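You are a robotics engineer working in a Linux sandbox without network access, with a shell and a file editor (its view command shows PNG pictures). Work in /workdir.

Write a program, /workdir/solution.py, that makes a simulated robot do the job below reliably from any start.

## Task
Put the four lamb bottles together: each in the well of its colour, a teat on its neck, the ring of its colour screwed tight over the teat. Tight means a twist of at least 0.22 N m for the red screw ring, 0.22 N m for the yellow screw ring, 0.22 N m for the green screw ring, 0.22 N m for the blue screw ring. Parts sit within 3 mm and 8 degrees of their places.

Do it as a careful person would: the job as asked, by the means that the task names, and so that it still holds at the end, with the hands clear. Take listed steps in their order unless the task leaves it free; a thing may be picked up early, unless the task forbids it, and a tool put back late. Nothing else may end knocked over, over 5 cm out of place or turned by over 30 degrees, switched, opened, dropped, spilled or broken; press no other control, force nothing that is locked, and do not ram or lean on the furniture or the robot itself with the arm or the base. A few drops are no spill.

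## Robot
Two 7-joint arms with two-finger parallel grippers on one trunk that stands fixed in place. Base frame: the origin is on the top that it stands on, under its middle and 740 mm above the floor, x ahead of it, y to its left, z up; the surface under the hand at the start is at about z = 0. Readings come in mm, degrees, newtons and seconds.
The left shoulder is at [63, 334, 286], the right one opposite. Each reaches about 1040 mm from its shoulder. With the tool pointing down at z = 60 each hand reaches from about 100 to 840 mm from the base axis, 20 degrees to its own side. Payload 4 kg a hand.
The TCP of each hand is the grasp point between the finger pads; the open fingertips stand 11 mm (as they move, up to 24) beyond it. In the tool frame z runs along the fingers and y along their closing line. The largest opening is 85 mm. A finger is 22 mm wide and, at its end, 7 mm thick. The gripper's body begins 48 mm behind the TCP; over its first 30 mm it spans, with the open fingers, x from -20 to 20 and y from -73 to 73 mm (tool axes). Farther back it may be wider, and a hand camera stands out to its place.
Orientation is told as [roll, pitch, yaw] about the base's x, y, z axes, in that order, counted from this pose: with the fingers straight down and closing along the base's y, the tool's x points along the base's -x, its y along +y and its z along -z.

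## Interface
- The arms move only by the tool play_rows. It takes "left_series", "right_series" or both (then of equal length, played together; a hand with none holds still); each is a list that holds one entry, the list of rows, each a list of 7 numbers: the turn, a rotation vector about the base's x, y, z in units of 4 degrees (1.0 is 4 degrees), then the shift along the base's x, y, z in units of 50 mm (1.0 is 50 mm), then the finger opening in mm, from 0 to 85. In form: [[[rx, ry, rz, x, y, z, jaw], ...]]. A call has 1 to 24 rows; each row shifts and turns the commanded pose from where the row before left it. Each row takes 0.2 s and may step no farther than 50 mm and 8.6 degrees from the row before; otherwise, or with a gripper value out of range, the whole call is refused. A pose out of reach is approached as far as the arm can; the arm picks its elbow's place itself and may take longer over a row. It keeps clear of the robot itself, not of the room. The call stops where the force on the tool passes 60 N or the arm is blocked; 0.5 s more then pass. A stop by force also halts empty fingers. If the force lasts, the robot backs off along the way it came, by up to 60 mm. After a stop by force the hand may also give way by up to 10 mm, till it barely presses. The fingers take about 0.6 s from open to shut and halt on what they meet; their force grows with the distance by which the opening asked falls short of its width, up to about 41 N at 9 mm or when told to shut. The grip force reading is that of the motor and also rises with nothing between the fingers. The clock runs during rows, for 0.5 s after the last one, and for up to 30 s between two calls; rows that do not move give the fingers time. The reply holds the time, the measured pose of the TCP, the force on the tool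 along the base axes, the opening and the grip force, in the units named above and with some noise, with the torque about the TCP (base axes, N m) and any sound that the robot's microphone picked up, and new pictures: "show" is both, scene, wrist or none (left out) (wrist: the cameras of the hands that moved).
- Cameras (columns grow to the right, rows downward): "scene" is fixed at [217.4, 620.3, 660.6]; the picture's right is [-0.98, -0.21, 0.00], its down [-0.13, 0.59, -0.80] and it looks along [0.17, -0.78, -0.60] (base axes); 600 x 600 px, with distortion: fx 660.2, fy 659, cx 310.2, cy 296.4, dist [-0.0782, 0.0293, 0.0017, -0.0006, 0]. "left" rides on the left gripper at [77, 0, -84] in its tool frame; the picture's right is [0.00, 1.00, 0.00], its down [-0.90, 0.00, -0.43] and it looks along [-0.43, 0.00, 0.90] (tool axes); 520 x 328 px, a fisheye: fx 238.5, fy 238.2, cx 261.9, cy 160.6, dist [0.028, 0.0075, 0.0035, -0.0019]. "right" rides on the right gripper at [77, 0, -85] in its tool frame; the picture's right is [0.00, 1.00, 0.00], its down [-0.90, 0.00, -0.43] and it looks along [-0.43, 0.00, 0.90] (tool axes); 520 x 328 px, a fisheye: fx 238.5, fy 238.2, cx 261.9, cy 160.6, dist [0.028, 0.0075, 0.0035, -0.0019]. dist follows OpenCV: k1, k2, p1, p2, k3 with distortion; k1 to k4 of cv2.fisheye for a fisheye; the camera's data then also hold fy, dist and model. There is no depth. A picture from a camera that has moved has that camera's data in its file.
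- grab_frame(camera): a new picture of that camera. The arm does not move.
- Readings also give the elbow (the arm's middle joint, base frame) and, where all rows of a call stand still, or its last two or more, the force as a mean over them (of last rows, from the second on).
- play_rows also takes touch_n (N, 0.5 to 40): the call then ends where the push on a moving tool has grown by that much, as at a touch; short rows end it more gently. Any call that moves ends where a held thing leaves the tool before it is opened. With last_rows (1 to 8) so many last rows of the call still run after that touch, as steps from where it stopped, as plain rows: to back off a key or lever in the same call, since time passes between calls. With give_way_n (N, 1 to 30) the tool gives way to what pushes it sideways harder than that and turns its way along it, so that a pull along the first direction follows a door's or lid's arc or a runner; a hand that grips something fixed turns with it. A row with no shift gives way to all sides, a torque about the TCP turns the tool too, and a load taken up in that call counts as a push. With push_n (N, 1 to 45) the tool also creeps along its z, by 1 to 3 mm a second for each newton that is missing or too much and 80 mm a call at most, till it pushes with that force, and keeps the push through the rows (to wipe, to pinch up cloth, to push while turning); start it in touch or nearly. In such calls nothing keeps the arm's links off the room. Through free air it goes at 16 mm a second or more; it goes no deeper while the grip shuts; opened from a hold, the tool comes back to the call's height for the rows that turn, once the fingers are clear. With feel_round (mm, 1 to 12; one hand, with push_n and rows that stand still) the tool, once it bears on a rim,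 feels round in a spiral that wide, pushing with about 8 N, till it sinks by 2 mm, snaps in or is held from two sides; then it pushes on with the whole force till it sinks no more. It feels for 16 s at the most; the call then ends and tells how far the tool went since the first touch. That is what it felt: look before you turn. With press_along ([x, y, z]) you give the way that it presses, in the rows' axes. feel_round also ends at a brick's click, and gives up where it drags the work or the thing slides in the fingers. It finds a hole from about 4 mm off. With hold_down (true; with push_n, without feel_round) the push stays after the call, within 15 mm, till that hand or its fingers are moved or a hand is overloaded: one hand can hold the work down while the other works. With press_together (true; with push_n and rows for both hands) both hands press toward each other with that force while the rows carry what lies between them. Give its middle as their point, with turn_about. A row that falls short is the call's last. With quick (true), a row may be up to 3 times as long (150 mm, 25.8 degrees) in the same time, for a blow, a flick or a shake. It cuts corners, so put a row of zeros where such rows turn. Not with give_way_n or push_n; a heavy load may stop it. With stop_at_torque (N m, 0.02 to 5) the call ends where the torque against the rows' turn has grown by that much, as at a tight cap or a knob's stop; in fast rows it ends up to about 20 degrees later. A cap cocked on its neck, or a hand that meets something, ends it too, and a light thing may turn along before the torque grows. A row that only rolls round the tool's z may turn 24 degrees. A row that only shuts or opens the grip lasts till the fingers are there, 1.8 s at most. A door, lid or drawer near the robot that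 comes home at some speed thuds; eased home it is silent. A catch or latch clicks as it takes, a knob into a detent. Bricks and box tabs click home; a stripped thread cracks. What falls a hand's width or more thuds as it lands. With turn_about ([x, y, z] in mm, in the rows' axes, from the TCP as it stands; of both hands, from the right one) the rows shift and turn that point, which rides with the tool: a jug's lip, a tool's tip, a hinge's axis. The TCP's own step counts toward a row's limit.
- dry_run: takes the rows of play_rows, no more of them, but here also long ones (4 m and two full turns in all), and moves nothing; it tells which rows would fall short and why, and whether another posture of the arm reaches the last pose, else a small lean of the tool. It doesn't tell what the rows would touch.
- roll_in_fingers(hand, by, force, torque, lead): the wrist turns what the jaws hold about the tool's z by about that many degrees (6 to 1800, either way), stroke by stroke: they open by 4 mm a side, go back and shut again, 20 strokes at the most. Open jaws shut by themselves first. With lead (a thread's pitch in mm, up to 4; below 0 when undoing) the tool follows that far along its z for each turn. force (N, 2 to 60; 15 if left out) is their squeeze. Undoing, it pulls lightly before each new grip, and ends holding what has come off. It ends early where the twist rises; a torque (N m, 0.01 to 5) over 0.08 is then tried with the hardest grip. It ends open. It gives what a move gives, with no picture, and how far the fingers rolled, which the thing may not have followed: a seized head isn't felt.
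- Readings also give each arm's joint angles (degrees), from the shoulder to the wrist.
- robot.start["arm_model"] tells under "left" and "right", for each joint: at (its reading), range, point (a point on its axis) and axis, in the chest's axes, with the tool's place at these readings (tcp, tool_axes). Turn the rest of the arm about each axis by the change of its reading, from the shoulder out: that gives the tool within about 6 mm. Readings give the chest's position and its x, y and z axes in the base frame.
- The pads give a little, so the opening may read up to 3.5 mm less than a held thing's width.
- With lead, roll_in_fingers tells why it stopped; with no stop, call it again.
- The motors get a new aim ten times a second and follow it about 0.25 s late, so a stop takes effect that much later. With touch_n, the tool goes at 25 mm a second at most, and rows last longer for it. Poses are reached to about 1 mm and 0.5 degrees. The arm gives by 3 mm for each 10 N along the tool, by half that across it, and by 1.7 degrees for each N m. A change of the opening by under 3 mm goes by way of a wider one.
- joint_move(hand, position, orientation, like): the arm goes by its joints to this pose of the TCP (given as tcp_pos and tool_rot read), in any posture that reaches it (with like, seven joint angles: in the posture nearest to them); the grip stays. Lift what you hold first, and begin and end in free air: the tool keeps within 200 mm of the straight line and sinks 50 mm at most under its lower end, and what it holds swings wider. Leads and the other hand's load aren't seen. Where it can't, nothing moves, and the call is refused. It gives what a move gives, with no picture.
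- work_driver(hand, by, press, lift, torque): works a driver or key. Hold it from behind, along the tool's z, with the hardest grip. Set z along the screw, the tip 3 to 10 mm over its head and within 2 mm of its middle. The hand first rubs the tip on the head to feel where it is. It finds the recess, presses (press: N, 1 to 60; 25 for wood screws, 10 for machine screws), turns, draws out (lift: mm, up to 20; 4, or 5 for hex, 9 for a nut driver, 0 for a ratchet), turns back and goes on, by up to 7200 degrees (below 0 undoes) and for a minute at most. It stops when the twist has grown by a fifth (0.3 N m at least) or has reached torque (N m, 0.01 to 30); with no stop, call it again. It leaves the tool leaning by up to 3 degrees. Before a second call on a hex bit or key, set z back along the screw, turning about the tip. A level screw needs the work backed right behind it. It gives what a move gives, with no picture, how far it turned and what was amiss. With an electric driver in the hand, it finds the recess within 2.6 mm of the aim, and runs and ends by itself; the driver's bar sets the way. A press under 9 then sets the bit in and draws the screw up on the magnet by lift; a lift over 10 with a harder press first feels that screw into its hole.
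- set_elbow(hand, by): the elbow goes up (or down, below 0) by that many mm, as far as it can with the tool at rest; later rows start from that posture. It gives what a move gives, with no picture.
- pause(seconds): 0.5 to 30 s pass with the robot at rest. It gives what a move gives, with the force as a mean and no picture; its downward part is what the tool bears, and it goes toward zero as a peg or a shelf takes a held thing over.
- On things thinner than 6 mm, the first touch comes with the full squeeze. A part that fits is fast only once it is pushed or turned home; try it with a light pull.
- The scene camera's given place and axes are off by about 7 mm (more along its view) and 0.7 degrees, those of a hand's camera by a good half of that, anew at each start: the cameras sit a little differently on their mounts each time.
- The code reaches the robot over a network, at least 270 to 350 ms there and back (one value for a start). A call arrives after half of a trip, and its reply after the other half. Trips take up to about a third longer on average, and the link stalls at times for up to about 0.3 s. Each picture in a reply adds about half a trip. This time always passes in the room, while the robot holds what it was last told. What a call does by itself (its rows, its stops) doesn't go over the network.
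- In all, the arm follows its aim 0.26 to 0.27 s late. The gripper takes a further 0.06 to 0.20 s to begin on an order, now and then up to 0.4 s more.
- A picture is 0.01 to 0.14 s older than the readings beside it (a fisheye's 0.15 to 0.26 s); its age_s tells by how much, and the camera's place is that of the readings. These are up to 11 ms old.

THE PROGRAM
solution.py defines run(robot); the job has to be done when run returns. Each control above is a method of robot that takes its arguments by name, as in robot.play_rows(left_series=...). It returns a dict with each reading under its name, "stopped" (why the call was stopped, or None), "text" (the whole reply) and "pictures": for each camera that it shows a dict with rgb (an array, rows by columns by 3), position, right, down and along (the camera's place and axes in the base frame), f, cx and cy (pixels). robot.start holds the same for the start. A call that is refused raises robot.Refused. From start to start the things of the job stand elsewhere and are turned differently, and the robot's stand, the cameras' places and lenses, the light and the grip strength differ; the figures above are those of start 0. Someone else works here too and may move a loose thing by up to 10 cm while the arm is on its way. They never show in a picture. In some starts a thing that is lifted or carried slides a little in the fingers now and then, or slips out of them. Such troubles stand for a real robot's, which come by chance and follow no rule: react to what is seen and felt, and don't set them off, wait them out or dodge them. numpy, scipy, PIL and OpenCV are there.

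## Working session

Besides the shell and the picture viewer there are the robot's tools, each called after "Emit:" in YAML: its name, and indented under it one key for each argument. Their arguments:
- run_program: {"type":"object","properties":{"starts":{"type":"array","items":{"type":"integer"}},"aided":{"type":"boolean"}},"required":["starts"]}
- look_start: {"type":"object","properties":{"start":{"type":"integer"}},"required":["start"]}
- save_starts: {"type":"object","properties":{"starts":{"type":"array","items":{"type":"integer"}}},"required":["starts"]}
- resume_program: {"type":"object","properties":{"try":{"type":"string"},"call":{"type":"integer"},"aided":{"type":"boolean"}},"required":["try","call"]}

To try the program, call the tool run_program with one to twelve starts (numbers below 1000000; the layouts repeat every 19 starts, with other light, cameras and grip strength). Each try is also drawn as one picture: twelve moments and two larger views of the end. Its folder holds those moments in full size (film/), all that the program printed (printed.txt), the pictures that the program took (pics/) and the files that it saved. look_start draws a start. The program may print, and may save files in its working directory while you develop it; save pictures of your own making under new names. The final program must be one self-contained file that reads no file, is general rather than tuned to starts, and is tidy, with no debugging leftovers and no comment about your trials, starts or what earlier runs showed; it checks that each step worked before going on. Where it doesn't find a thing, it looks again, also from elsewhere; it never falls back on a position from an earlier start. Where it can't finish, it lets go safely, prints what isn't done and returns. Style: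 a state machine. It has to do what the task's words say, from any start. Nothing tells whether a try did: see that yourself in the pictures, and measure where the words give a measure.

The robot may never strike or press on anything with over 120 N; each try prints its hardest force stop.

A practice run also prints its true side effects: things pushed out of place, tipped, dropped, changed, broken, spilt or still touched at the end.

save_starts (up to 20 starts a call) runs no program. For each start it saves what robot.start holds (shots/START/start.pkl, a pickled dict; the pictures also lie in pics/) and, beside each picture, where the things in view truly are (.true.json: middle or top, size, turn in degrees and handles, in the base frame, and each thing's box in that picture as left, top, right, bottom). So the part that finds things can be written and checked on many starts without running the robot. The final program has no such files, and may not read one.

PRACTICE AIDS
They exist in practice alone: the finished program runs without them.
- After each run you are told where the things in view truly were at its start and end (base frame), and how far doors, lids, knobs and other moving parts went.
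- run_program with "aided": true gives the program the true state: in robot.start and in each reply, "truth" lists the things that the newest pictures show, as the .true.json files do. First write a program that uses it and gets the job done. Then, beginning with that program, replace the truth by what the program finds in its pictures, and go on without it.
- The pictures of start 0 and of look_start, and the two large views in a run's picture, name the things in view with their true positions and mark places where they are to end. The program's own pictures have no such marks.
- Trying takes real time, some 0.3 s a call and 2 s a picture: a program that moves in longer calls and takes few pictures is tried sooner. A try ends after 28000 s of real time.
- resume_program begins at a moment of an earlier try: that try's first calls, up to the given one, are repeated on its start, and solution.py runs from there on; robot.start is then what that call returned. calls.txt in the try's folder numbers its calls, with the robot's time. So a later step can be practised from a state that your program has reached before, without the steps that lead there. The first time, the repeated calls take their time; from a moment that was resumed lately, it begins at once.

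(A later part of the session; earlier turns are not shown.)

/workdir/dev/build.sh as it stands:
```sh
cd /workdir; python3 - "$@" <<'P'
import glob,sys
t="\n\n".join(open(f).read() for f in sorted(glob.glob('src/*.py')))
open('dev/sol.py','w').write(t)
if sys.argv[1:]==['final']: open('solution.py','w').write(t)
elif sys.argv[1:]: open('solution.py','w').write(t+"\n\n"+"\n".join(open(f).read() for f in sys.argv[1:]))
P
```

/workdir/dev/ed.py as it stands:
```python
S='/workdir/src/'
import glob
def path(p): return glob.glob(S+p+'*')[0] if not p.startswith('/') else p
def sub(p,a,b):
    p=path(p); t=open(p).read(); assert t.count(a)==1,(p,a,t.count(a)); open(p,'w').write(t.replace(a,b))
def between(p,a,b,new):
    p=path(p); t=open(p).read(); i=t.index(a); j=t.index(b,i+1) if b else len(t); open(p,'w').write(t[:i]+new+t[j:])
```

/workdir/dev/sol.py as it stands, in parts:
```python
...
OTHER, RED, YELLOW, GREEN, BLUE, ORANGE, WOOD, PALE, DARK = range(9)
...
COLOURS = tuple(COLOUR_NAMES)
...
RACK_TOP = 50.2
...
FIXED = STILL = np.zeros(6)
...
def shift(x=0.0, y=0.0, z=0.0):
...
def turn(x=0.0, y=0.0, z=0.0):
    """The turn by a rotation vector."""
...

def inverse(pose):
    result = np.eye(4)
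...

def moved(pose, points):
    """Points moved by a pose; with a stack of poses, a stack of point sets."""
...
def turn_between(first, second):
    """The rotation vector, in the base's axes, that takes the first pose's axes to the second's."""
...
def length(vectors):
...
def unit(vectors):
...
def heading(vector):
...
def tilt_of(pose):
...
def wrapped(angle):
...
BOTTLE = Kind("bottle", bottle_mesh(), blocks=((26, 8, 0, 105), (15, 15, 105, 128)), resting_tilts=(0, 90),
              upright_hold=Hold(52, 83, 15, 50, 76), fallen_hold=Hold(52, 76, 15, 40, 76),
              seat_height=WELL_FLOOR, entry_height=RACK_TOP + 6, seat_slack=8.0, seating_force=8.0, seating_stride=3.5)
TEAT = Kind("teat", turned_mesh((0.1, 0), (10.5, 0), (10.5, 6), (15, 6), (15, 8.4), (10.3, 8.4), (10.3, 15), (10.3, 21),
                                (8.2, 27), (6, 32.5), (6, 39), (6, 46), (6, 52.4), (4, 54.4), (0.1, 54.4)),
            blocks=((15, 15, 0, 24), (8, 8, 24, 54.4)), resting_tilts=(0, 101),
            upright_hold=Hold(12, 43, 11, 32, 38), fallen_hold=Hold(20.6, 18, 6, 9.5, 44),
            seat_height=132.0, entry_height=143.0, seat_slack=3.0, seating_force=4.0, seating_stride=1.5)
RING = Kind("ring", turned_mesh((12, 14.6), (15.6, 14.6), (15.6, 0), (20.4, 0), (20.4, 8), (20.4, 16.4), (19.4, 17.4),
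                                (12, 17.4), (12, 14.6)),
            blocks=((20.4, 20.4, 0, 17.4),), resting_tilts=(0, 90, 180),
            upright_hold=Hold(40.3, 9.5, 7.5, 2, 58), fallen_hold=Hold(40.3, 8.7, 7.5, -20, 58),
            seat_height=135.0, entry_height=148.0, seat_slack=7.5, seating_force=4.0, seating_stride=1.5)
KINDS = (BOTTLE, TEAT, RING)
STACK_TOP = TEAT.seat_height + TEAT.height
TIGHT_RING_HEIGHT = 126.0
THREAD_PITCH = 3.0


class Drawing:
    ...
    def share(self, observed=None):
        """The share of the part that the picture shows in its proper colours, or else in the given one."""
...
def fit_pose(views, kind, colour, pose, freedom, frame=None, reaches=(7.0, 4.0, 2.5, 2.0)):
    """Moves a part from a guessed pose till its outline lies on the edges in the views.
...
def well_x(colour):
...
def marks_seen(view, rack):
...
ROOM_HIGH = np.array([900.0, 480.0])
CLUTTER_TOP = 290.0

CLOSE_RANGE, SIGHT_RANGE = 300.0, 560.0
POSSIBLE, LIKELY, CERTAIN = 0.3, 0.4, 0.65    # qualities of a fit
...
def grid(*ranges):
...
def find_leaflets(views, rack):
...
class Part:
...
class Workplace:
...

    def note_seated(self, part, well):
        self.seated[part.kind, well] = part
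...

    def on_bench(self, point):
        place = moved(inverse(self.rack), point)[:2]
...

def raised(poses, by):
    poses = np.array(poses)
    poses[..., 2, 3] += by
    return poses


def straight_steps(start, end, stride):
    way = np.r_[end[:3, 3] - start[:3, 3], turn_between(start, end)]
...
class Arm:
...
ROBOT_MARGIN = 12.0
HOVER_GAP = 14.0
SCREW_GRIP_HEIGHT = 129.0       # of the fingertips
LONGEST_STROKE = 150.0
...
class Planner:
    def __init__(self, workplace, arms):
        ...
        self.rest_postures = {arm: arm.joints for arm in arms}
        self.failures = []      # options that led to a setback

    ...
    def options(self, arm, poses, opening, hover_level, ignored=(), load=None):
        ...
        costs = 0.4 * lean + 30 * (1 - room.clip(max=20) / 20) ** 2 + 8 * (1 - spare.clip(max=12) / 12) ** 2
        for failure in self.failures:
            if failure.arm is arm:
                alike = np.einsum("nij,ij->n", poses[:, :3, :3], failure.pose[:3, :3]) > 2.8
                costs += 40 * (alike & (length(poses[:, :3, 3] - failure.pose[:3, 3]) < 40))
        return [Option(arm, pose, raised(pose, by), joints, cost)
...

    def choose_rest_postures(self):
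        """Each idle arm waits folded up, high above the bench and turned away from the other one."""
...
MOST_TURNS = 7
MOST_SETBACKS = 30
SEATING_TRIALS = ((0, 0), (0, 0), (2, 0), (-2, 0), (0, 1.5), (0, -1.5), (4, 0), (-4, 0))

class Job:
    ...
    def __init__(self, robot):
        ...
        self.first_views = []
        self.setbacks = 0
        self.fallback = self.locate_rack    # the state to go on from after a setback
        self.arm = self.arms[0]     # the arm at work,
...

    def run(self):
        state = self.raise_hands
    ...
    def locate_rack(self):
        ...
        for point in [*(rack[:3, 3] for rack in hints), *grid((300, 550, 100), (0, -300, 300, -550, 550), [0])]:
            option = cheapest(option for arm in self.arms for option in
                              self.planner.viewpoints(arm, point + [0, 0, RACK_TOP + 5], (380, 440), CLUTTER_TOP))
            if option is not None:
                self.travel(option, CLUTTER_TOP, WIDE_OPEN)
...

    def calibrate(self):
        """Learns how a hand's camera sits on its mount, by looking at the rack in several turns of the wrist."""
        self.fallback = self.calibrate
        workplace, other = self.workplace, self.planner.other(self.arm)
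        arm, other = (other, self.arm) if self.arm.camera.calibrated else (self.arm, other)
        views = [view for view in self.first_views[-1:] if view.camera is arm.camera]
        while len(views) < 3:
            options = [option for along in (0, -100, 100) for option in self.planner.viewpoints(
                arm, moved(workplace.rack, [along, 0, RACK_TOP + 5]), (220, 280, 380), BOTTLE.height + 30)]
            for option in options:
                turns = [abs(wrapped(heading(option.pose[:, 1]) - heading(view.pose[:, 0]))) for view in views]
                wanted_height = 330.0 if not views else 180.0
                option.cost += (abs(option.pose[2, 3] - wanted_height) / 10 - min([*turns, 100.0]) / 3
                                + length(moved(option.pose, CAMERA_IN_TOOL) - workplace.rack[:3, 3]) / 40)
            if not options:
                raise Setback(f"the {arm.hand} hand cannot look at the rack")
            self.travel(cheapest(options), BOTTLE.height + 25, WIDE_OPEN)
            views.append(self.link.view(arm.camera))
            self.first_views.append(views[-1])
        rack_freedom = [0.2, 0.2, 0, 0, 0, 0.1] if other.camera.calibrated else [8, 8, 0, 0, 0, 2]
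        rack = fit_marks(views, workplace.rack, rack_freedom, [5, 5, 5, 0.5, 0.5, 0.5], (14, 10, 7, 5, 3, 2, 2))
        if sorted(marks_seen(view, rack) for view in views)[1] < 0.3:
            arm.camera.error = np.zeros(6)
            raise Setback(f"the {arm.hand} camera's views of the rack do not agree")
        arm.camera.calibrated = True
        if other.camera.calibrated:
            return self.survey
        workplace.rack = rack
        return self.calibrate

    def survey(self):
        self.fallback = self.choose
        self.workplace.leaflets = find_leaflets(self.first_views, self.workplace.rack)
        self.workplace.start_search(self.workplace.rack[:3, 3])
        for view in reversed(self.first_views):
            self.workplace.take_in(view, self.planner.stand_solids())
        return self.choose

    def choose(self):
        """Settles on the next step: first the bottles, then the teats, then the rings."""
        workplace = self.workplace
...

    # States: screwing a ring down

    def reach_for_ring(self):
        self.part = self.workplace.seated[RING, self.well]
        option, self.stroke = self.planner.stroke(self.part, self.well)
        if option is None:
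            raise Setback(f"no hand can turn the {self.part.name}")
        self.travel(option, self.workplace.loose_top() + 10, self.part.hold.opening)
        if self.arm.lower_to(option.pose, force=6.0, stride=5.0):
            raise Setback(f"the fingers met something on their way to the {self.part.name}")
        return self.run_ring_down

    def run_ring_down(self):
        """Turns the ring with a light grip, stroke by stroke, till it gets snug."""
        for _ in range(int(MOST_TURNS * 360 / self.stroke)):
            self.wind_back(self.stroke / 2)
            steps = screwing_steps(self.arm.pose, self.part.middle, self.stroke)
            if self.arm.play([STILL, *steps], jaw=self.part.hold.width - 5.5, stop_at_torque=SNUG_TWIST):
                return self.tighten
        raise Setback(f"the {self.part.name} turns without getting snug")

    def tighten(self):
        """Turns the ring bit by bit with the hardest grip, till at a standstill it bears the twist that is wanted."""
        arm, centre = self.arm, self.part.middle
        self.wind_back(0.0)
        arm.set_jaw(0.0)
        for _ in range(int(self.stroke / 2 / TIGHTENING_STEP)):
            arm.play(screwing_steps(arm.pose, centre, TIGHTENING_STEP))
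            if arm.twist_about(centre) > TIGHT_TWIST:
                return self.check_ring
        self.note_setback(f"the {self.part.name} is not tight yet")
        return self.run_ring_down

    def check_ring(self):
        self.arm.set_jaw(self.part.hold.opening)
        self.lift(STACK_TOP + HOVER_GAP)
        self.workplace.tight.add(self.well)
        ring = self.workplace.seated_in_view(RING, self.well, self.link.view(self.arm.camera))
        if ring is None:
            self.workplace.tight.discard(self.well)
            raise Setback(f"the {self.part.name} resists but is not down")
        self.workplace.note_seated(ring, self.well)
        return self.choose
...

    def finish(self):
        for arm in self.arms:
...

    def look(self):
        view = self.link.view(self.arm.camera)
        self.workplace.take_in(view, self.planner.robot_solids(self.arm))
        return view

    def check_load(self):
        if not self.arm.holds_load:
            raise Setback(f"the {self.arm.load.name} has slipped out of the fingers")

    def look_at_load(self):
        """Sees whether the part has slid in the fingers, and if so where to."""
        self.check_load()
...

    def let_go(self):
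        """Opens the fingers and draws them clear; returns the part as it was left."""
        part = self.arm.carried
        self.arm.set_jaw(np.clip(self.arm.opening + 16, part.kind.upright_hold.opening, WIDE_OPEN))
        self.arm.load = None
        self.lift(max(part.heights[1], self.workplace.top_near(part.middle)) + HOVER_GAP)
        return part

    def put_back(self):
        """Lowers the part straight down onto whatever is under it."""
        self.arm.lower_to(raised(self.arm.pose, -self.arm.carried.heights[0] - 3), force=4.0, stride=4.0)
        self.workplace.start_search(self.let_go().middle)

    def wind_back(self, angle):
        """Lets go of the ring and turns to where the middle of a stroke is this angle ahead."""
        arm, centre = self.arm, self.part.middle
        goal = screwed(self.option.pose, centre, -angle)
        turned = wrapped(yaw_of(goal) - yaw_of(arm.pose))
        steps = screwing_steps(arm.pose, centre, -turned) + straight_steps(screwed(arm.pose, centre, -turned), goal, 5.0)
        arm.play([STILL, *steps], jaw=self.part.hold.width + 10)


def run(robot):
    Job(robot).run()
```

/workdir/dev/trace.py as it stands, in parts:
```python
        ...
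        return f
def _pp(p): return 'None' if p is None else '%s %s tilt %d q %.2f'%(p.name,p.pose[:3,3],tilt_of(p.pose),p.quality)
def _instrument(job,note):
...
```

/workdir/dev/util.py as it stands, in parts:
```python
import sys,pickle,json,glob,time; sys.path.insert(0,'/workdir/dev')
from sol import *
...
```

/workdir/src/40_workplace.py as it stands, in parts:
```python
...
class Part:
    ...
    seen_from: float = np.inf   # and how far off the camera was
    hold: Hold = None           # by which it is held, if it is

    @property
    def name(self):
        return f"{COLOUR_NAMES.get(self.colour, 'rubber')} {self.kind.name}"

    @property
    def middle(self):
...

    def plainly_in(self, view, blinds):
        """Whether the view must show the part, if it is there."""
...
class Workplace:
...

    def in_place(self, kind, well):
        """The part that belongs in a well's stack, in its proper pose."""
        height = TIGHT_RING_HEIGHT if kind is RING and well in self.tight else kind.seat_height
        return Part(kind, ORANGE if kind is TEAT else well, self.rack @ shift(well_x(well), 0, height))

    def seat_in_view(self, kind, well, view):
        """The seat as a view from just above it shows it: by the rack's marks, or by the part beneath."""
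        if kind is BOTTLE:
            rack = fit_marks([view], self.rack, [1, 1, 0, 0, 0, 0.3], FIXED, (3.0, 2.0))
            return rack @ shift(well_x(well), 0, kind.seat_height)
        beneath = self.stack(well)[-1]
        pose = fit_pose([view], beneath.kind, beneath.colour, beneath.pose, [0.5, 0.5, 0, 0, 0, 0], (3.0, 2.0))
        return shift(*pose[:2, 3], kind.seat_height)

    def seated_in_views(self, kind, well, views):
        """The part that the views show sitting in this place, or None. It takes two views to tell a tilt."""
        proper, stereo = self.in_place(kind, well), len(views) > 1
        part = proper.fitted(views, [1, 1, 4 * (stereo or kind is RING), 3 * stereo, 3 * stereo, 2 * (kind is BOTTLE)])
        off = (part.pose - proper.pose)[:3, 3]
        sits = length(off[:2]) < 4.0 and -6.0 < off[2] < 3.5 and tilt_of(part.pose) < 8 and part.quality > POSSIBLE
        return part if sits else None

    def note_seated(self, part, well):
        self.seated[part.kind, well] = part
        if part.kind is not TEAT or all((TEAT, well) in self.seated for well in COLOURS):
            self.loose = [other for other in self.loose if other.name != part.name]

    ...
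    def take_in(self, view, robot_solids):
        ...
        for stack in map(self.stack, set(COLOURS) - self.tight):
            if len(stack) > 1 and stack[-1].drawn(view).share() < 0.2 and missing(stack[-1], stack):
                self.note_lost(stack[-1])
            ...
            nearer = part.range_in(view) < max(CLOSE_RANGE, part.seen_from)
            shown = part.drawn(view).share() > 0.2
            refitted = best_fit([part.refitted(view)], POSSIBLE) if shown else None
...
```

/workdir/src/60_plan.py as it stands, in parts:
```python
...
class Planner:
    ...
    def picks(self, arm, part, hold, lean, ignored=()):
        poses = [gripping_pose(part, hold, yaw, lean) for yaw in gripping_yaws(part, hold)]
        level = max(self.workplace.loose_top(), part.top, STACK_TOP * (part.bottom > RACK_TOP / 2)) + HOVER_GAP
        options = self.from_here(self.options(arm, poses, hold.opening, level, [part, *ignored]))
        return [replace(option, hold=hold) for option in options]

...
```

```bash
cd /workdir && cat > tmp/e1.py <<'EOF'
import sys; sys.path.insert(0,'/workdir/dev')
from ed import *
sub('20','TIGHT_RING_HEIGHT = 126.0\nTHREAD_PITCH = 3.0\n','THREAD_PITCH, THREAD_LENGTH = 3.0, 9.0\n')
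between('40','    def in_place(self','    def note_seated','''    def in_place(self, kind, well):
        """The part that belongs in a well's stack, as it sits when it has just been put there."""
        return Part(kind, ORANGE if kind is TEAT else well, self.rack @ shift(well_x(well), 0, kind.seat_height))

    def seat_in_view(self, kind, well, view):
        """The seat as a view from just above it shows it, by the rack's marks or by the part beneath; or None."""
        if kind is BOTTLE:
            rack = fit_marks([view], self.rack, [1, 1, 0, 0, 0, 0.3], FIXED, (3.0, 2.0))
            return rack @ shift(well_x(well), 0, kind.seat_height)
        beneath = self.stack(well)[-1]
        pose = fit_pose([view], beneath.kind, beneath.colour, beneath.pose, [0.5, 0.5, 0, 0, 0, 0], (3.0, 2.0))
        return shift(*pose[:2, 3], kind.seat_height) if beneath.shows_in(view) else None

    def seated_in_views(self, kind, well, views):
        """The part that the views show sitting in this place, or None. It takes two views to tell a tilt."""
        def sits(part):
            off = (part.pose - proper.pose)[:3, 3]
            return length(off[:2]) < 4.0 and -6.0 - depths[-1] < off[2] < 3.5 and tilt_of(part.pose) < 8

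        proper, stereo = self.in_place(kind, well), len(views) > 1
        depths = (0.0, THREAD_LENGTH) if kind is RING else (0.0,)
        freedom = [1, 1, 4 * (stereo or kind is RING), 3 * stereo, 3 * stereo, 2 * (kind is BOTTLE)]
        fits = [proper.at(raised(proper.pose, -depth)).fitted(views, freedom) for depth in depths]
        return best_fit(filter(sits, fits), POSSIBLE)

''')
sub('40','''    def plainly_in(self''','''    def shows_in(self, view):
        return self.drawn(view).share() > 0.2

    def plainly_in(self''')
sub('40','if len(stack) > 1 and stack[-1].drawn(view).share() < 0.2 and missing','if len(stack) > 1 and not stack[-1].shows_in(view) and missing')
sub('40','shown = part.drawn(view).share() > 0.2','shown = part.shows_in(view)')
sub('50','''def raised(poses, by):
    poses = np.array(poses)
    poses[..., 2, 3] += by
    return poses


''','')
sub('00','''def inverse(pose):''','''def raised(poses, by):
    poses = np.array(poses)
    poses[..., 2, 3] += by
    return poses


def inverse(pose):''')
sub('60','self.failures = []          # options that led to a setback','self.tried = []             # options that have been tried in vain')
sub('60','''        for failure in self.failures:
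            if failure.arm is arm:
                alike = np.einsum("nij,ij->n", poses[:, :3, :3], failure.pose[:3, :3]) > 2.8
                costs += 40 * (alike & (length(poses[:, :3, 3] - failure.pose[:3, 3]) < 40))''','''        for tried in self.tried:
            if tried.arm is arm:
                alike = np.einsum("nij,ij->n", poses[:, :3, :3], tried.pose[:3, :3]) > 2.8
                costs += 40 * (alike & (length(poses[:, :3, 3] - tried.pose[:3, 3]) < 40))''')

sub('70','MOST_SETBACKS = 30\n','MOST_SETBACKS = 40\nMOST_REVIEWS = 2\nLOOKING_FLOOR = STACK_TOP + 10  # above any part, wherever it has got to\n')
between('70','        self.setbacks = 0\n','    def run(self)','''        self.setbacks = self.reviews = 0
        self.fallback = self.locate_rack    # the state to go on from after a setback
        self.arm = self.arms[0]     # the arm at work,
        self.option = None          # the pose that it is working in,
        self.part = None            # the part that it is after,
        self.well = None            # and the well that this goes to
        self.trials = iter(())
        self.stroke = 0.0
        self.askew = False          # whether the ring has jammed on its way down

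''')
sub('70','''            option = cheapest(option for arm in self.arms for option in
                              self.planner.viewpoints(arm, point + [0, 0, RACK_TOP + 5], (380, 440), CLUTTER_TOP))
''','''            option = cheapest(self.planner.viewpoints(self.arms, point + [0, 0, RACK_TOP + 5], (380, 440), CLUTTER_TOP))
''')
between('70','    def calibrate(self)','    # States: screwing','''    def calibrate(self):
        """Learns how a hand's camera sits on its mount, by looking at the rack in several turns of the wrist."""
        self.fallback = self.calibrate
        workplace, waiting = self.workplace, [arm for arm in self.planner.workers if not arm.camera.calibrated]
        if not waiting:
            return self.survey
        arm = self.arm if self.arm in waiting else waiting[0]
        views = [view for view in self.first_views[-1:] if view.camera is arm.camera]
        while len(views) < 3:
            option = self.planner.calibration_viewpoint(arm, views)
            if option is None:
                self.planner.workers.remove(arm)
                return self.calibrate
            self.travel(option, CALIBRATION_FLOOR - 5, WIDE_OPEN)
            views.append(self.link.view(arm.camera))
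            self.first_views.append(views[-1])
        rack_is_known = self.planner.other(arm).camera.calibrated
        rack_freedom = [0.2, 0.2, 0, 0, 0, 0.1] if rack_is_known else [8, 8, 0, 0, 0, 2]
        rack = fit_marks(views, workplace.rack, rack_freedom, [5, 5, 5, 0.5, 0.5, 0.5], (14, 10, 7, 5, 3, 2, 2))
        if sorted(marks_seen(view, rack) for view in views)[1] < 0.3:
            arm.camera.error = np.zeros(6)
            raise Setback(f"the {arm.hand} camera's views of the rack do not agree")
        arm.camera.calibrated = True
        if not rack_is_known:
            workplace.rack = rack
        return self.calibrate

    def survey(self):
        self.fallback = self.choose
        self.workplace.leaflets = find_leaflets(self.first_views, self.workplace.rack)
        self.workplace.start_search(self.workplace.rack[:3, 3])
        for view in reversed(self.first_views):
            self.workplace.take_in(view, self.planner.stand_solids())
        return self.choose

    # States: choosing the next step, and finding parts

    def choose(self):
        """Settles on the next step: first the bottles, then the teats, then the rings."""
        workplace = self.workplace
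        for self.well in COLOURS:
            if (RING, self.well) in workplace.seated and self.well not in workplace.tight:
                return self.reach_for_ring
        for kind in KINDS:
            lacking = workplace.lacking(kind)
            workplace.clues.sort(key=lambda clue: clue[0] not in lacking)
            if workplace.clues and workplace.clues[0][0] in lacking:
                return self.examine
            if lacking and len(workplace.unsearched):
                return self.search
            parts = [part for part in workplace.loose if part.kind is kind and workplace.wells_for(part)]
            for plan in (self.planner.transfers, self.planner.relays):
                picks = [(pick, part) for part in parts for pick in plan(part)]
                if picks:
                    self.option, self.part = min(picks, key=lambda pick: pick[0].cost)
                    return self.approach
        return self.review

    def search(self):
        """Looks at the next patch of the bench that no view has covered."""
        workplace = self.workplace
        spot, workplace.unsearched = workplace.unsearched[0], workplace.unsearched[1:]
        option = cheapest(self.planner.viewpoints(self.planner.workers, spot, (380, 460), LOOKING_FLOOR))
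        if option is not None:
            self.look_from(option)
        return self.choose

    def examine(self):
        """Looks from two sides at a patch of colour, or at the place where a part was lost."""
        workplace, views = self.workplace, []
        point = workplace.clues.pop(0)[1]
        workplace.examined.append(point)
        while len(views) < 2:
            option = self.planner.close_viewpoint(point, views)
            if option is None:
                return self.choose
            views.append(self.look_from(option))
        workplace.take_in_pair(views)
        return self.choose

    def review(self):
        """With work left but no part that can be taken, everything is looked over anew, from other viewpoints."""
        workplace = self.workplace
        if len(workplace.tight) == len(COLOURS) or self.reviews == MOST_REVIEWS:
            return self.finish
        self.reviews += 1
        workplace.loose = [part for part in workplace.loose if not workplace.wells_for(part)]
        for kind in KINDS:
            for well in workplace.vacancies(kind):
                workplace.note_lost(workplace.in_place(kind, well))
        return self.choose

    # States: moving a part

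    def approach(self):
        self.travel(self.option, self.workplace.loose_top() + 10, self.option.hold.opening)
        return self.aim

    def aim(self):
        """Looks at the part from just above it, for it may have been moved, and again till it is seen at rest."""
        workplace, expected, known = self.workplace, self.part, list(self.workplace.loose)
        view = self.look()
        seen = [part for part in workplace.loose if part not in known and part.name == expected.name
                and length(part.middle - expected.middle) < 20]
        if not seen:
            workplace.note_lost(expected)
            raise Setback(f"the {expected.name} is not where it was seen")
        self.part = workplace.loose[workplace.loose.index(seen[0])] = seen[0].right_way_up(view)
        if length(self.part.middle - expected.middle) > 2.5:
            return self.aim
        picks = self.planner.picks(self.arm, self.part, self.option.hold, lean_of(self.option.pose))
        pick = min(picks, key=lambda pick: travel_time(pick.joints, self.arm.joints), default=None)
        if pick is None or length(turn_between(self.arm.pose, pick.pose)) > 12:
            raise Setback(f"the {expected.name} cannot be gripped as was planned")
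        self.option = pick
        return self.grip

    def grip(self):
        arm, part, hold = self.arm, self.part, self.option.hold
        if arm.lower_to(self.option.pose, force=6.0, stride=5.0):
            raise Setback(f"the fingers met something on their way to the {part.name}")
        arm.set_jaw(0.0)
        if abs(arm.opening - hold.width) > 4.5:
            raise Setback(f"the fingers closed to {arm.opening:.0f} mm on the {part.name}")
        gripped = best_fit([part.refitted(self.link.view(arm.camera))], POSSIBLE)
        arm.load = in_hand(gripped or part, hold, arm.pose)
        self.workplace.loose.remove(part)
        self.lift(self.workplace.level_over(part))
        return self.carry if part.standing else self.set_down

    def carry(self):
        arm = self.arm
        self.check_load()
        seatings = [(seating, well) for well in self.workplace.wells_for(arm.load)
                    for seating in self.planner.from_here(self.planner.seatings(arm, arm.load, well))]
        if not seatings:
            return self.set_down
        option, self.well = min(seatings, key=lambda seating: seating[0].cost)
        self.travel(option, self.workplace.loose_top() + 10)
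        self.trials = iter(SEATING_TRIALS)
        return self.seat

    def seat(self):
        """Lines the part up with its place by sight, and lowers it in by feel."""
        arm, kind, workplace = self.arm, self.arm.load.kind, self.workplace
        trial = next(self.trials, None)
        if trial is None:
            raise Setback(f"the {arm.load.name} does not go into its place")
        seat = workplace.seat_in_view(kind, self.well, self.look_at_load())
        if seat is None:
            workplace.note_lost(workplace.stack(self.well)[-1])
            raise Setback(f"the part that the {arm.load.name} goes on is not there")
        yaw = yaw_of(self.option.pose)
        if kind is BOTTLE:
            yaw += (heading(seat[:, 0]) - yaw + 45) % 90 - 45
        pose = placing_pose(arm.load, seat[:3, 3] + moved(turn(z=yaw), [*trial, 0]), yaw)
        if not arm.lower_to(raised(pose, kind.entry_height - kind.seat_height), force=4.0, stride=5.0):
            arm.lower_to(raised(pose, -3.0), force=kind.seating_force, stride=kind.seating_stride)
        self.check_load()
        if arm.pose[2, 3] - pose[2, 3] < kind.seat_slack:
            return self.release
        arm.move_straight(raised(pose, self.option.hover[2, 3] - self.option.pose[2, 3]))
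        return self.seat

    def release(self):
        workplace, kind = self.workplace, self.arm.load.kind
        felt = workplace.in_place(kind, self.well)
        workplace.note_seated(felt, self.well)
        self.let_go()
        seen = workplace.seated_in_views(kind, self.well, [self.link.view(self.arm.camera)])
        if seen is None:
            workplace.note_lost(felt)
            raise Setback(f"the {felt.name} is not to be seen in its place")
        workplace.note_seated(seen, self.well)
        return self.choose

    def set_down(self):
        """Rests the part on a free spot of the bench, as nearly upright as can be, to be gripped afresh."""
        arm, planner = self.arm, self.planner
        self.look_at_load()
        spots = planner.free_spots(arm.carried)
        for tilt in arm.load.kind.resting_tilts:
            option = cheapest(planner.from_here(planner.settings_down(arm, arm.load, tilt, spots)))
            if option is not None:
                self.travel(option, self.workplace.loose_top() + 10)
                self.look_at_load()
                break
        self.note_setback(f"the {arm.load.name} needs another grip")
        self.put_down()
        return self.choose

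''')
between('70','    def reach_for_ring(self)','    def finish(self)','''    def reach_for_ring(self):
        self.part = self.workplace.seated[RING, self.well]
        option, self.stroke = self.planner.stroke(self.part, self.well)
        if option is None:
            raise Setback(f"no hand can turn the {self.part.name}")
        self.travel(option, self.workplace.loose_top() + 10, SCREW_HOLD.opening)
        if self.arm.lower_to(option.pose, force=6.0, stride=5.0):
            self.workplace.note_lost(self.part)
            raise Setback(f"the fingers met something on their way to the {self.part.name}")
        return self.back_ring_off if self.askew else self.run_ring_down

    def run_ring_down(self):
        """Turns the ring with a light grip, stroke by stroke, till it gets snug."""
        for _ in range(int(MOST_TURNS * 360 / self.stroke)):
            self.wind_back(self.stroke / 2)
            steps = screwing_steps(self.arm.pose, self.part.middle, self.stroke)
            if self.arm.play([STILL, *steps], jaw=SCREW_HOLD.width - 5.5, stop_at_torque=SNUG_TWIST):
                return self.tighten
        self.workplace.note_lost(self.part)
        raise Setback(f"the {self.part.name} turns without getting snug")

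    def tighten(self):
        """Turns the ring bit by bit with the hardest grip, till at a standstill it bears the twist that is wanted."""
        arm, centre = self.arm, self.part.middle
        self.wind_back(0.0)
        arm.set_jaw(0.0)
        for _ in range(int(self.stroke / 2 / TIGHTENING_STEP)):
            arm.play(screwing_steps(arm.pose, centre, TIGHTENING_STEP))
            if arm.twist_about(centre) > TIGHT_TWIST:
                return self.check_ring
        self.note_setback(f"the {self.part.name} is not tight yet")
        return self.run_ring_down

    def check_ring(self):
        workplace = self.workplace
        self.arm.set_jaw(SCREW_HOLD.opening)
        self.lift(STACK_TOP + HOVER_GAP)
        ring = workplace.seated_in_views(RING, self.well, [self.link.view(self.arm.camera)])
        if ring is None:
            workplace.note_lost(self.part)
            raise Setback(f"the {self.part.name} is not to be seen in its place")
        workplace.note_seated(ring, self.well)
        self.askew = ring.bottom > RING.seat_height - THREAD_LENGTH + 3.0
        if self.askew:
            raise Setback(f"the {ring.name} resists but is not down")
        workplace.tight.add(self.well)
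        return self.choose

    def back_ring_off(self):
        """Undoes a ring that has jammed, so that it can find the thread anew."""
        self.askew = False
        for _ in range(int(540 / self.stroke)):
            self.wind_back(-self.stroke / 2)
            self.arm.set_jaw(0.0)
            self.arm.play(screwing_steps(self.arm.pose, self.part.middle, -self.stroke), stop_at_torque=1.0)
        return self.run_ring_down

    # States: trouble, and the end

    def recover(self):
        """Gets the hand clear of the work, and goes on from what it then holds."""
        arm = self.arm
        if arm.load is not None and not arm.holds_load:
            self.workplace.note_lost(arm.carried)
            arm.load = None
        elif self.option is not None:
            self.planner.tried.append(self.option)
        self.option = None
        if arm.load is None and arm.jaw < arm.opening - 2.0:
            arm.set_jaw(min(arm.opening + JAW_GAP, WIDE_OPEN))
        self.lift(STACK_TOP + HOVER_GAP)
        return self.fallback if arm.load is None else self.set_down

    def give_up(self):
        with contextlib.suppress(Setback):
            if self.arm.load is not None and self.arm.holds_load:
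                self.put_down()
            self.recover()
        return self.finish

''')
between('70','    def look(self)','    def check_load','''    def look(self):
        view = self.link.view(self.arm.camera)
        self.workplace.take_in(view, self.planner.robot_solids(self.arm))
        return view

    def look_from(self, option):
        self.travel(option, LOOKING_FLOOR, WIDE_OPEN)
        self.planner.tried.append(option)
        return self.look()

''')
between('70','    def let_go(self)','def run(robot)','''    def let_go(self):
        """Opens the fingers and draws them clear."""
        part, self.arm.load = self.arm.carried, None
        self.arm.set_jaw(part.hold.width + JAW_GAP)
        self.lift(max(part.top, self.workplace.top_near(part.middle)) + HOVER_GAP)

    def put_down(self):
        """Lowers the part straight down onto whatever is under it; how it comes to rest remains to be seen."""
        arm = self.arm
        pose = raised(arm.pose, -arm.carried.bottom)
        if not arm.lower_to(raised(pose, 8.0), force=4.0, stride=5.0):
            arm.lower_to(raised(pose, -8.0), force=2.5, stride=1.2)
        self.workplace.note_lost(arm.carried)
        self.let_go()

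    def wind_back(self, angle):
        """Lets go of the ring and turns to where the middle of a stroke is this angle ahead."""
        arm, centre = self.arm, self.part.middle
        goal = screwed(self.option.pose, centre, -angle)
        back = wrapped(yaw_of(arm.pose) - yaw_of(goal))
        steps = screwing_steps(arm.pose, centre, back) + straight_steps(screwed(arm.pose, centre, back), goal, 5.0)
        stopped = arm.play([STILL, *steps], jaw=SCREW_HOLD.width + 10)
        if stopped:
            raise Setback(f"the {arm.hand} hand could not turn back: {stopped}")


''')
sub('70','LOOKING_FLOOR = STACK_TOP + 10  # above any part, wherever it has got to\n','')
sub('60','HOVER_GAP = 14.0\n','CALIBRATION_FLOOR = BOTTLE.height + 30\nLOOKING_FLOOR = STACK_TOP + 10  # above any part, wherever it has got to\n')
sub('40','CLUTTER_TOP = 290.0\n','CLUTTER_TOP = 290.0\nHOVER_GAP = 14.0\n')
sub('40','''    def on_bench(self''','''    def level_over(self, part):
        """The height from which a hand comes down to a loose part, and to which it lifts it."""
        return max(self.loose_top(), part.top, STACK_TOP * (part.bottom > RACK_TOP / 2)) + HOVER_GAP

    def on_bench(self''')
sub('60','''        level = max(self.workplace.loose_top(), part.top, STACK_TOP * (part.bottom > RACK_TOP / 2)) + HOVER_GAP
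        options = self.from_here(self.options(arm, poses, hold.opening, level, [part, *ignored]))
        return [replace(option, hold=hold) for option in options]''','''        options = self.options(arm, poses, hold.opening, self.workplace.level_over(part), [part, *ignored])
        return [replace(option, hold=hold) for option in self.from_here(options)]''')
sub('60','''    def choose_rest_postures''','''    def calibration_viewpoint(self, arm, views):
        """A view of the rack: the first one from high up, the others from near by and with the wrist turned."""
        def cost(option):
            turns = [abs(wrapped(heading(option.pose[:, 1]) - heading(view.pose[:, 0]))) for view in views]
            return (option.cost + abs(option.pose[2, 3] - (180.0 if views else 330.0)) / 10 - min([*turns, 100.0]) / 3
                    + length(option.eye - self.workplace.rack[:3, 3]) / 40)

        points = moved(self.workplace.rack, grid((0, -100, 100), [0], [RACK_TOP + 5]))
        options = [self.viewpoints([arm], point, (220, 280, 380), CALIBRATION_FLOOR) for point in points]
        return min(itertools.chain(*options), key=cost, default=None)

    def close_viewpoint(self, point, views):
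        """A view of a point from near by, and from another side than the given ones."""
        options = [option for option in self.viewpoints(self.workers, point, (200, 250, 300, 360, 440), LOOKING_FLOOR)
                   if all(unit(option.eye - point) @ unit(view.eye - point) < 0.8 for view in views)]
        return min(options, key=lambda option: option.cost + length(option.eye - point) / 5, default=None)

    def choose_rest_postures''')
sub('60','''    hold: Hold = None

''','''    hold: Hold = None

    @property
    def eye(self):
        return moved(self.pose, CAMERA_IN_TOOL)

''')
EOF
python3 tmp/e1.py && python3 - <<'EOF'
import sys; sys.path.insert(0,'/workdir/dev')
from ed import *
T='/workdir/dev/trace.py'
between(T,"def _pp(p)","def run(robot)",'''def _pp(p): return 'None' if p is None else '%s %s tilt %d q %.2f'%(p.name,p.middle,tilt_of(p.pose),p.quality)
def _instrument(job,note):
    last=[[]]
    def wrap(name):
        f=getattr(job,name)
        def g():
            note('STATE',name,_pp(job.part) if name in('approach','grip') else [(c,p.round().tolist()) for c,p in job.workplace.clues] if name=='examine' else '', (job.option.hold.width,job.option.hold.gap,round(lean_of(job.option.pose))) if name=='approach' else '')
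            t=_time.process_time()
            try: r=f()
            except Setback as e: note('  SETBACK',e); raise
            finally:
                if _time.process_time()-t>4: note('  cpu %.1f'%(_time.process_time()-t))
                now=list(job.workplace.loose); same=lambda a,b:a.name==b.name and length(a.middle-b.middle)<12 and abs(tilt_of(a.pose)-tilt_of(b.pose))<10
                new=[p for p in now if not any(same(p,o) for o in last[0])]; gone=[o for o in last[0] if not any(same(p,o) for p in now)]; last[0]=now
                if new: note('  loose+','; '.join(map(_pp,new)))
                if gone and name!='grip': note('  loose-','; '.join(map(_pp,gone)))
            if name=='survey':
                note('  rack',job.workplace.rack[:2,3],heading(job.workplace.rack[:,0]),[a.camera.error.round(2).tolist() for a in job.arms],[np.r_[l[:2,3],heading(l[:,0])] for l in job.workplace.leaflets])
            if name in('grip','seat') and job.arm.load is not None: note('  load',job.arm.load.pose[:3,3],'slant %.1f'%lean_of(inverse(job.arm.load.pose)),'foot',job.arm.carried.pose[:3,3])
            if name in('release','check_ring'):
                p=job.workplace.stack(job.well)[-1]; note('  seated',_pp(p),'off',(p.pose-job.workplace.in_place(p.kind,job.well).pose)[:3,3])
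            if name=='examine': note('  seatedcount',len(job.workplace.seated))
            return r
        g.__name__=name; setattr(job,name,g)
    names=list(Job.__dict__); 
    for n in names[names.index('note_setback')+1:names.index('travel')]: wrap(n)
''')
EOF
sh dev/build.sh && python3 -c "
import sys; sys.path.insert(0,'dev'); import sol" && cat dev/slides.py dev/t11.py && python3 -m pyflakes dev/sol.py 2>&1 | head; ls runs | tail -20
```

```text
from util import *
# in-hand motion from truth
for d in sorted(glob.glob('/workdir/runs/%03d_*'%int(sys.argv[1]))):
    log=pickle.load(open(d+'/log.pkl','rb')); s=d.split('start')[1]
    ref={}; g=[]
    for i,(n,k,r) in enumerate(log):
        if not isinstance(r,dict) or n in('grab_frame','start'): continue
        h=k.get('hand') or ('left' if 'left_series' in k else 'right')
        T=shift(*r[h+'_tcp_pos']); T[:3,:3]=Rotation.from_euler('xyz',r[h+'_tool_rot'],degrees=True).as_matrix(); T=T@turn(y=180)
        if r.get('heard') or (r['stopped'] and 'left the tool' in r['stopped']): print('  ',s,i,r.get('heard'),(r['stopped'] or '')[:60],T[:3,3],r[h+'_opening'],ref.get(h,[0])[0])
        if r[h+'_gripper_force']>10 and r[h+'_opening']>5:
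            g.append(r[h+'_gripper_force'])
            name='teat' if r[h+'_opening']<25 else 'ring' if r[h+'_opening']<45 else ' bottle'
            c=[t for t in r['truth'] if name in t['name']]
            if not c: continue
            t=min(c,key=lambda t:length(T[:3,3]-t['centre'])); loc=moved(inverse(T),t['centre'])
            if h in ref and (length(loc-ref[h][1])>1.8 or abs(t['tilt']-ref[h][2])>1) and not (name=='ring' and 130<t['centre'][2]<146):
                print('  ',s,i,n,t['name'],'slid',loc-ref[h][1],'tilt',ref[h][2],t['tilt'],'lean',round(lean_of(T)),'z',t['centre'][2])
            ref[h]=(t['name'],loc,t['tilt'])
        else: ref.pop(h,None)
    print(s,'grip',max(g))
from util import *
R=pickle.load(open('tmp/racks.pkl','rb'))
R={s:R[s][2] for s in R}
for s,(x,y) in {0:(264,-55),1:(265,-105),2:(265,-305),3:(265,-105),6:(265,-55),7:(265,-55),8:(265,-105),10:(265,-305),11:(215,-55),12:(215,-355),17:(215,-455),18:(265,-205)}.items(): R[s]=flat_pose(x,y,-90)
CN={v:k for k,v in COLOUR_NAMES.items()}
class Fake:
    def __init__(s,d): s.start=d
def setj(arm,q):
    P=arm.forward(q)[2][0]; r=arm.link.readings; r[arm.hand+'_joint angles']=q; r[arm.hand+'_tcp_pos']=P[:3,3]; r[arm.hand+'_tool_rot']=Rotation.from_matrix((P@turn(y=180))[:3,:3]).as_euler('xyz',degrees=True)
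def world(s):
    d,th=shot(s); link=Link(Fake(d)); arms=[Arm(link,h) for h in HANDS]
    W=Workplace(); W.rack=R[s]
    for t in th:
        n=t['name'].split(); T=flat_pose(*t['centre'][:2],t['yaw'])
        if n[-1]=='leaflet': W.leaflets.append(T@shift(y=-96))
        if n[-1] in('bottle','teat','ring'): W.loose.append(Part({'bottle':BOTTLE,'teat':TEAT,'ring':RING}[n[-1]],CN.get(n[0],ORANGE),T))
    P=Planner(W,arms); P.choose_rest_postures()
    for a in arms: setj(a,P.rest_postures[a])
    return W,P,arms
lean=lambda o:np.degrees(np.arcsin(o.pose[2,0]))
def go(P,arm,q,fl):
    o=P.other(arm); T=0
    for a,g in((o,P.rest_postures[o]),(arm,q)):
        if travel_time(a.joints,g)<.01: continue
        try: rt=P.route(a,g,fl)
        except Setback as e:
            sp=tool_spheres(a.opening,a.load); J=np.linspace(a.joints,g,12); po=a.forward(J)[2]; print('   !!',e,a.joints,g,a.load and a.load.name,'\n',np.c_[po[:,:3,3],undersides(po,sp),P.clearances(a,J,sp)].T.round()); rt=[g]
        for x in rt: T+=1.5+travel_time(a.joints,x); setj(a,x)
    return T
def simulate(W,P,arms):
    out=[]; T=0
    for kind in KINDS:
        while True:
            c=[(cheapest(P.transfers(p)),p) for p in W.loose if p.kind is kind and W.wells_for(p)]
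            ok=[x for x in c if x[0]]
            if not ok:
                for o,p in c: out.append('!!NO %s %s'%(p.name,p.middle.round()))
                break
            o,p=min(ok,key=lambda x:x[0].cost); a=o.arm; a.link.readings[a.hand+'_opening']=p.hold.opening
            T+=go(P,a,o.joints,W.loose_top()+8); W.loose.remove(p); a.load=in_hand(p,o.pose)
            up=raised(o.pose,max(W.loose_top(),RACK_TOP)+HOVER_GAP); q,f=a.postures(up[None]); setj(a,q[0] if f[0] else o.joints)
            s,w=min(((s,w) for w in W.wells_for(p) for s in P.from_here(P.seatings(a,a.load,w))),key=lambda x:x[0].cost)
            T+=go(P,a,s.joints,W.loose_top()+8); a.load=None; W.seated[kind,w]=Part(kind,p.colour,W.seat(kind,w))
            out.append('%s%s%s:%d'%(kind.name[0],a.hand[0].upper(),'(%d)'%round(lean(o)) if abs(lean(o))>1 else '',o.cost))
            if kind is RING:
                o,ang=P.stroke(W.seated[kind,w],w)
                if o is None: out.append('!!NOSTROKE')
                else: out.append('[%s%s %d]'%(o.arm.hand[0].upper(),'(%d)'%round(lean(o)) if abs(lean(o))>1 else '',ang)); T+=go(P,o.arm,o.joints,60)
    return out,T
if __name__=='__main__':
  for s in map(int,sys.argv[1:]) if sys.argv[1:] else range(19):
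    t0=time.time(); W,P,arms=world(s); rest=[P.rest_postures[a][[0,6]].round() for a in arms]
    out,T=simulate(W,P,arms); print(s,'cpu %d move %d'%(time.time()-t0,T),*rest,' '.join(out),flush=True)
python3.13: No module named pyflakes
004_start4
005_start4
006_start4
007_start4
008_start4
009_start0
009_start4
010_start0
011_start1
011_start10
011_start11
011_start12
011_start13
011_start17
011_start2
011_start3
011_start5
011_start6
011_start7
011_start9
```

```bash
cd /workdir && cat >> dev/util.py <<'EOF'
import re,ast
CN={v:k for k,v in COLOUR_NAMES.items()}; KN={k.name:k for k in KINDS}
def tool_of(r,h):
    T=shift(*r[h+'_tcp_pos']); T[:3,:3]=Rotation.from_euler('xyz',r[h+'_tool_rot'],degrees=True).as_matrix(); return T@turn(y=180)
class Try:
    """pictures of a logged try with state, calibrated view, readings, truth"""
    def __init__(s,run,start):
        s.log=loadlog((run,start)); s.lines=open(rundir((run,start))+'/trace.txt').read().splitlines(); s.state={}; st=None
        s.cams={h:Camera(h) for h in ('left','right','scene')}; s.leaflets=[]
        for l in s.lines:
            if l.startswith('STATE'): st=l.split()[1]
            m=re.match(r'   (\d+) ',l)
            if m: s.state[int(m[1])]=st
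            if l.startswith('  rack'):
                v=list(map(float,re.findall(r'-?\d+\.?\d*(?:e-?\d+)?',l))); s.rack=flat_pose(*v[:3]); s.cams['left'].error=np.array(v[3:9]); s.cams['right'].error=np.array(v[9:15])
                s.leaflets=[flat_pose(*v[i:i+3]) for i in range(15,len(v),3)]
    def readings(s,i):
        while not(isinstance(s.log[i][2],dict) and 'left_tcp_pos' in s.log[i][2]): i-=1
        return s.log[i][2]
    def view(s,i):
        (c,p),=s.log[i][2]['pictures'].items(); v=View(p,s.cams[c]); v.hand=c; v.truth=s.log[i][2].get('truth',[])
        if c!='scene': v.tool=tool_of(s.readings(i),c); v.opening=s.readings(i)[c+'_opening']
        return v
    def pics(s,*states): return [i for i,(n,k,r) in enumerate(s.log) if n=='grab_frame' and (not states or s.state[i] in states)]
    def workplace(s):
        W=Workplace(); W.rack=s.rack; W.leaflets=s.leaflets; return W
def true_parts(truth):
    out=[]
    for t in truth:
        n=t['name'].split()
        if n[-1] in KN:
            k=KN[n[-1]]; p=Part(k,CN.get(n[0],ORANGE),shift(*t['centre'])@turn(z=t['yaw'])@turn(y=t.get('tilt',0))@shift(z=-k.height/2)); p.t=t; out.append(p)
    return out
S11=[1,2,3,5,6,7,9,10,11,12,13,17]
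EOF
cat > dev/t13.py <<'EOF'
from util import *
from collections import defaultdict
D=defaultdict(list)
for s in S11:
    T=Try(11,s); W=T.workplace()
    for i in T.pics('approach'):
        v=T.view(i); c=[p for p in true_parts(v.truth) if p.kind is RING and p.middle[2]<20 and length((p.middle-v.tool[:3,3])[:2])<30]
        for p in c:
            p=p.at(shift(*p.middle[:2])).refitted(v); f=p.at(p.pose@shift(z=RING.height)@turn(y=180)).refitted(v); D['flip'].append((p.quality-f.quality,s,i))
    for i in T.pics('seat'):
        v=T.view(i); P=true_parts(v.truth); kind=TEAT if v.opening<25 else RING if v.opening<45 else BOTTLE
        well=min(COLOURS,key=lambda w:length((W.in_place(BOTTLE,w).middle-v.tool[:3,3])[:2]))
        if kind is not BOTTLE: D['beneath '+kind.name].append((W.in_place(KINDS[KINDS.index(kind)-1],well).drawn(v).share(),s,i))
    for st in('release','check_ring'):
      for i in T.pics(st):
        v=T.view(i); well=min(COLOURS,key=lambda w:length((W.in_place(BOTTLE,w).middle-v.tool[:3,3])[:2]))
        c=[p for p in true_parts(v.truth) if p.kind is RING and p.colour==well and p.middle[2]>100]
        if c:
            r=W.seated_in_views(RING,well,[v]); D[st].append((r.bottom if r else -1,s,i)); D[st+' true'].append((c[0].bottom,s,i))
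for k,v in D.items():
    v.sort(); print(k,len(v),[(round(float(a),2),b,c) for a,b,c in v[:3]+v[len(v)//2:len(v)//2+1]+v[-2:]])
EOF
time python3 dev/t13.py; python3 -c "
import sys; sys.path.insert(0,'dev')
from util import *
T=Try(11,13); print([t for t in T.log[-1][2]['truth'] if t.get('tilt',0)>20][:3])"
```

```text
flip 45 [(0.19, 13, 119), (0.21, 11, 245), (0.22, 11, 288), (0.36, 6, 285), (0.49, 12, 306), (0.53, 5, 192)]
beneath teat 47 [(0.7, 6, 87), (0.71, 11, 87), (0.72, 7, 115), (0.8, 3, 130), (0.84, 12, 140), (0.85, 2, 233)]
beneath ring 44 [(0.24, 1, 290), (0.32, 12, 262), (0.39, 1, 248), (0.62, 2, 306), (0.86, 17, 293), (0.9, 11, 295)]
release 44 [(131.02, 7, 285), (131.05, 5, 158), (131.33, 1, 295), (132.39, 17, 167), (133.14, 9, 256), (133.42, 11, 208)]
release true 44 [(134.3, 1, 160), (134.3, 9, 256), (135.3, 1, 207), (135.3, 7, 285), (135.3, 17, 251), (135.3, 17, 298)]
check_ring 44 [(122.72, 11, 285), (122.79, 7, 270), (122.91, 6, 229), (123.86, 11, 241), (125.23, 10, 254), (125.6, 1, 238)]
check_ring true 44 [(125.3, 1, 192), (125.3, 1, 238), (125.3, 1, 281), (125.3, 9, 239), (125.3, 6, 229), (125.3, 12, 197)]
[{'name': 'yellow bottle', 'centre': [383.0, -8.0, 26.0], 'size': [52.0, 52.0, 128.0], 'yaw': 158.0, 'tilt': 90, 'foot_top_z': [0.0, 52.0]}]
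real	0m9.806s
user	0m9.564s
sys	0m0.469s
```

```bash
cd /workdir && python3 - <<'EOF'
import sys; sys.path.insert(0,'/workdir/dev')
from ed import *
sub('40','''        pose = fit_pose([view], beneath.kind, beneath.colour, beneath.pose, [0.5, 0.5, 0, 0, 0, 0], (3.0, 2.0))
        return shift(*pose[:2, 3], kind.seat_height) if beneath.shows_in(view) else None
''','''        drawing = beneath.drawn(view)
        hidden = drawing.share(DARK) + drawing.share(self.in_place(kind, well).colour)
        if drawing.share() < 0.25 * (1 - hidden):
            return None
        pose = fit_pose([view], beneath.kind, beneath.colour, beneath.pose, [0.5, 0.5, 0, 0, 0, 0], (3.0, 2.0))
        return shift(*pose[:2, 3], kind.seat_height)
''')
EOF
sh dev/build.sh; cat > dev/t14.py <<'EOF'
from util import *
from collections import defaultdict
D=defaultdict(list)
for s in S11:
    T=Try(11,s); W=T.workplace()
    for i in T.pics('seat'):
        v=T.view(i); kind=TEAT if v.opening<25 else RING if v.opening<45 else BOTTLE
        c=[p for p in true_parts(v.truth) if p.kind is kind and length(p.middle-v.tool[:3,3])<60]
        if not c: print('none',s,i); continue
        p=min(c,key=lambda p:length(p.middle-v.tool[:3,3])); well=min(COLOURS,key=lambda w:length((W.in_place(BOTTLE,w).middle-v.tool[:3,3])[:2]))
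        if kind is not BOTTLE:
            d=W.in_place(KINDS[KINDS.index(kind)-1],well).drawn(v); D['ratio '+kind.name].append((d.share()/(1-d.share(DARK)-d.share(p.colour)),s,i))
        for dz in (0,4,kind.height/6+4):
            load=in_hand(p.at(raised(p.pose,dz)),kind.upright_holds[0],v.tool); got=load_in_view(load,v.tool,v)
            D[kind.name+' %d'%dz].append(((v.tool@got.pose)[2,3]-p.pose[2,3],s,i))
for k,v in sorted(D.items()):
    v.sort(); print(k,len(v),[(round(float(a),2),b,c) for a,b,c in v[:3]+v[len(v)//2:len(v)//2+1]+v[-3:]])
EOF
time python3 dev/t14.py
```

```text
bottle 0 55 [(-3.78, 10, 46), (-1.96, 13, 40), (-0.0, 11, 72), (0.0, 9, 95), (1.56, 17, 28), (1.69, 3, 68), (1.88, 10, 29)]
bottle 25 55 [(-4.21, 10, 46), (-1.82, 13, 40), (-1.11, 7, 43), (0.08, 9, 81), (25.33, 2, 165), (25.33, 10, 42), (25.34, 17, 87)]
bottle 4 55 [(-3.56, 10, 46), (-1.89, 13, 40), (-1.29, 7, 43), (0.01, 17, 56), (4.0, 10, 42), (4.0, 10, 29), (4.0, 17, 87)]
ratio ring 44 [(0.66, 1, 248), (0.66, 12, 262), (0.7, 1, 290), (0.84, 1, 202), (0.89, 17, 293), (0.9, 11, 295), (0.91, 13, 181)]
ratio teat 47 [(0.75, 17, 132), (0.76, 3, 111), (0.77, 1, 117), (0.83, 12, 121), (0.91, 10, 109), (0.92, 6, 87), (0.94, 2, 233)]
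ring 0 44 [(-2.59, 1, 290), (-2.36, 12, 262), (-1.53, 7, 236), (0.0, 10, 167), (0.0, 5, 294), (0.0, 17, 293), (3.11, 17, 204)]
ring 4 44 [(-2.6, 1, 290), (-2.34, 12, 262), (-1.48, 7, 236), (0.07, 2, 306), (4.0, 17, 204), (4.0, 3, 147), (4.0, 5, 294)]
ring 6 44 [(-2.52, 1, 290), (-2.34, 12, 262), (-1.45, 7, 236), (0.1, 2, 306), (3.06, 17, 204), (6.9, 3, 147), (6.9, 5, 294)]
teat 0 47 [(-11.32, 11, 101), (-1.81, 9, 123), (-1.65, 17, 132), (-0.0, 5, 96), (0.0, 10, 124), (0.0, 7, 84), (0.0, 10, 93)]
teat 13 47 [(-1.59, 17, 132), (-1.41, 13, 81), (-1.21, 13, 95), (0.01, 10, 124), (13.07, 11, 129), (13.07, 6, 119), (13.07, 11, 101)]
teat 4 47 [(-11.29, 11, 101), (-1.72, 17, 132), (-1.32, 13, 81), (-0.11, 11, 87), (4.0, 3, 130), (4.0, 11, 129), (4.0, 6, 119)]
real	0m25.752s
user	0m25.816s
sys	0m0.168s
```

```bash
cd /workdir && cat > dev/t15.py <<'EOF'
from util import *
ims=[]
for s,i in [(2,165),(10,42),(17,87),(10,46),(11,101),(11,129),(6,119),(3,147),(5,294),(17,204)]:
    T=Try(11,s); v=T.view(i); kind=TEAT if v.opening<25 else RING if v.opening<45 else BOTTLE
    p=min([p for p in true_parts(v.truth) if p.kind is kind],key=lambda p:length(p.middle-v.tool[:3,3]))
    q=p.at(v.tool@in_hand(p,kind.upright_holds[0],v.tool).pose)
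    ims.append(overlay(v,kind,p.colour,q.pose,240,'%d/%d q%.2f sh%.2f l%d'%(s,i,q.drawn(v).quality(),q.drawn(v).share(),lean_of(v.tool))))
cv2.imwrite('tmp/a.png',np.vstack([np.hstack(ims[:5]),np.hstack(ims[5:])]))
EOF
python3 dev/t15.py
```

```text
(no output)
```

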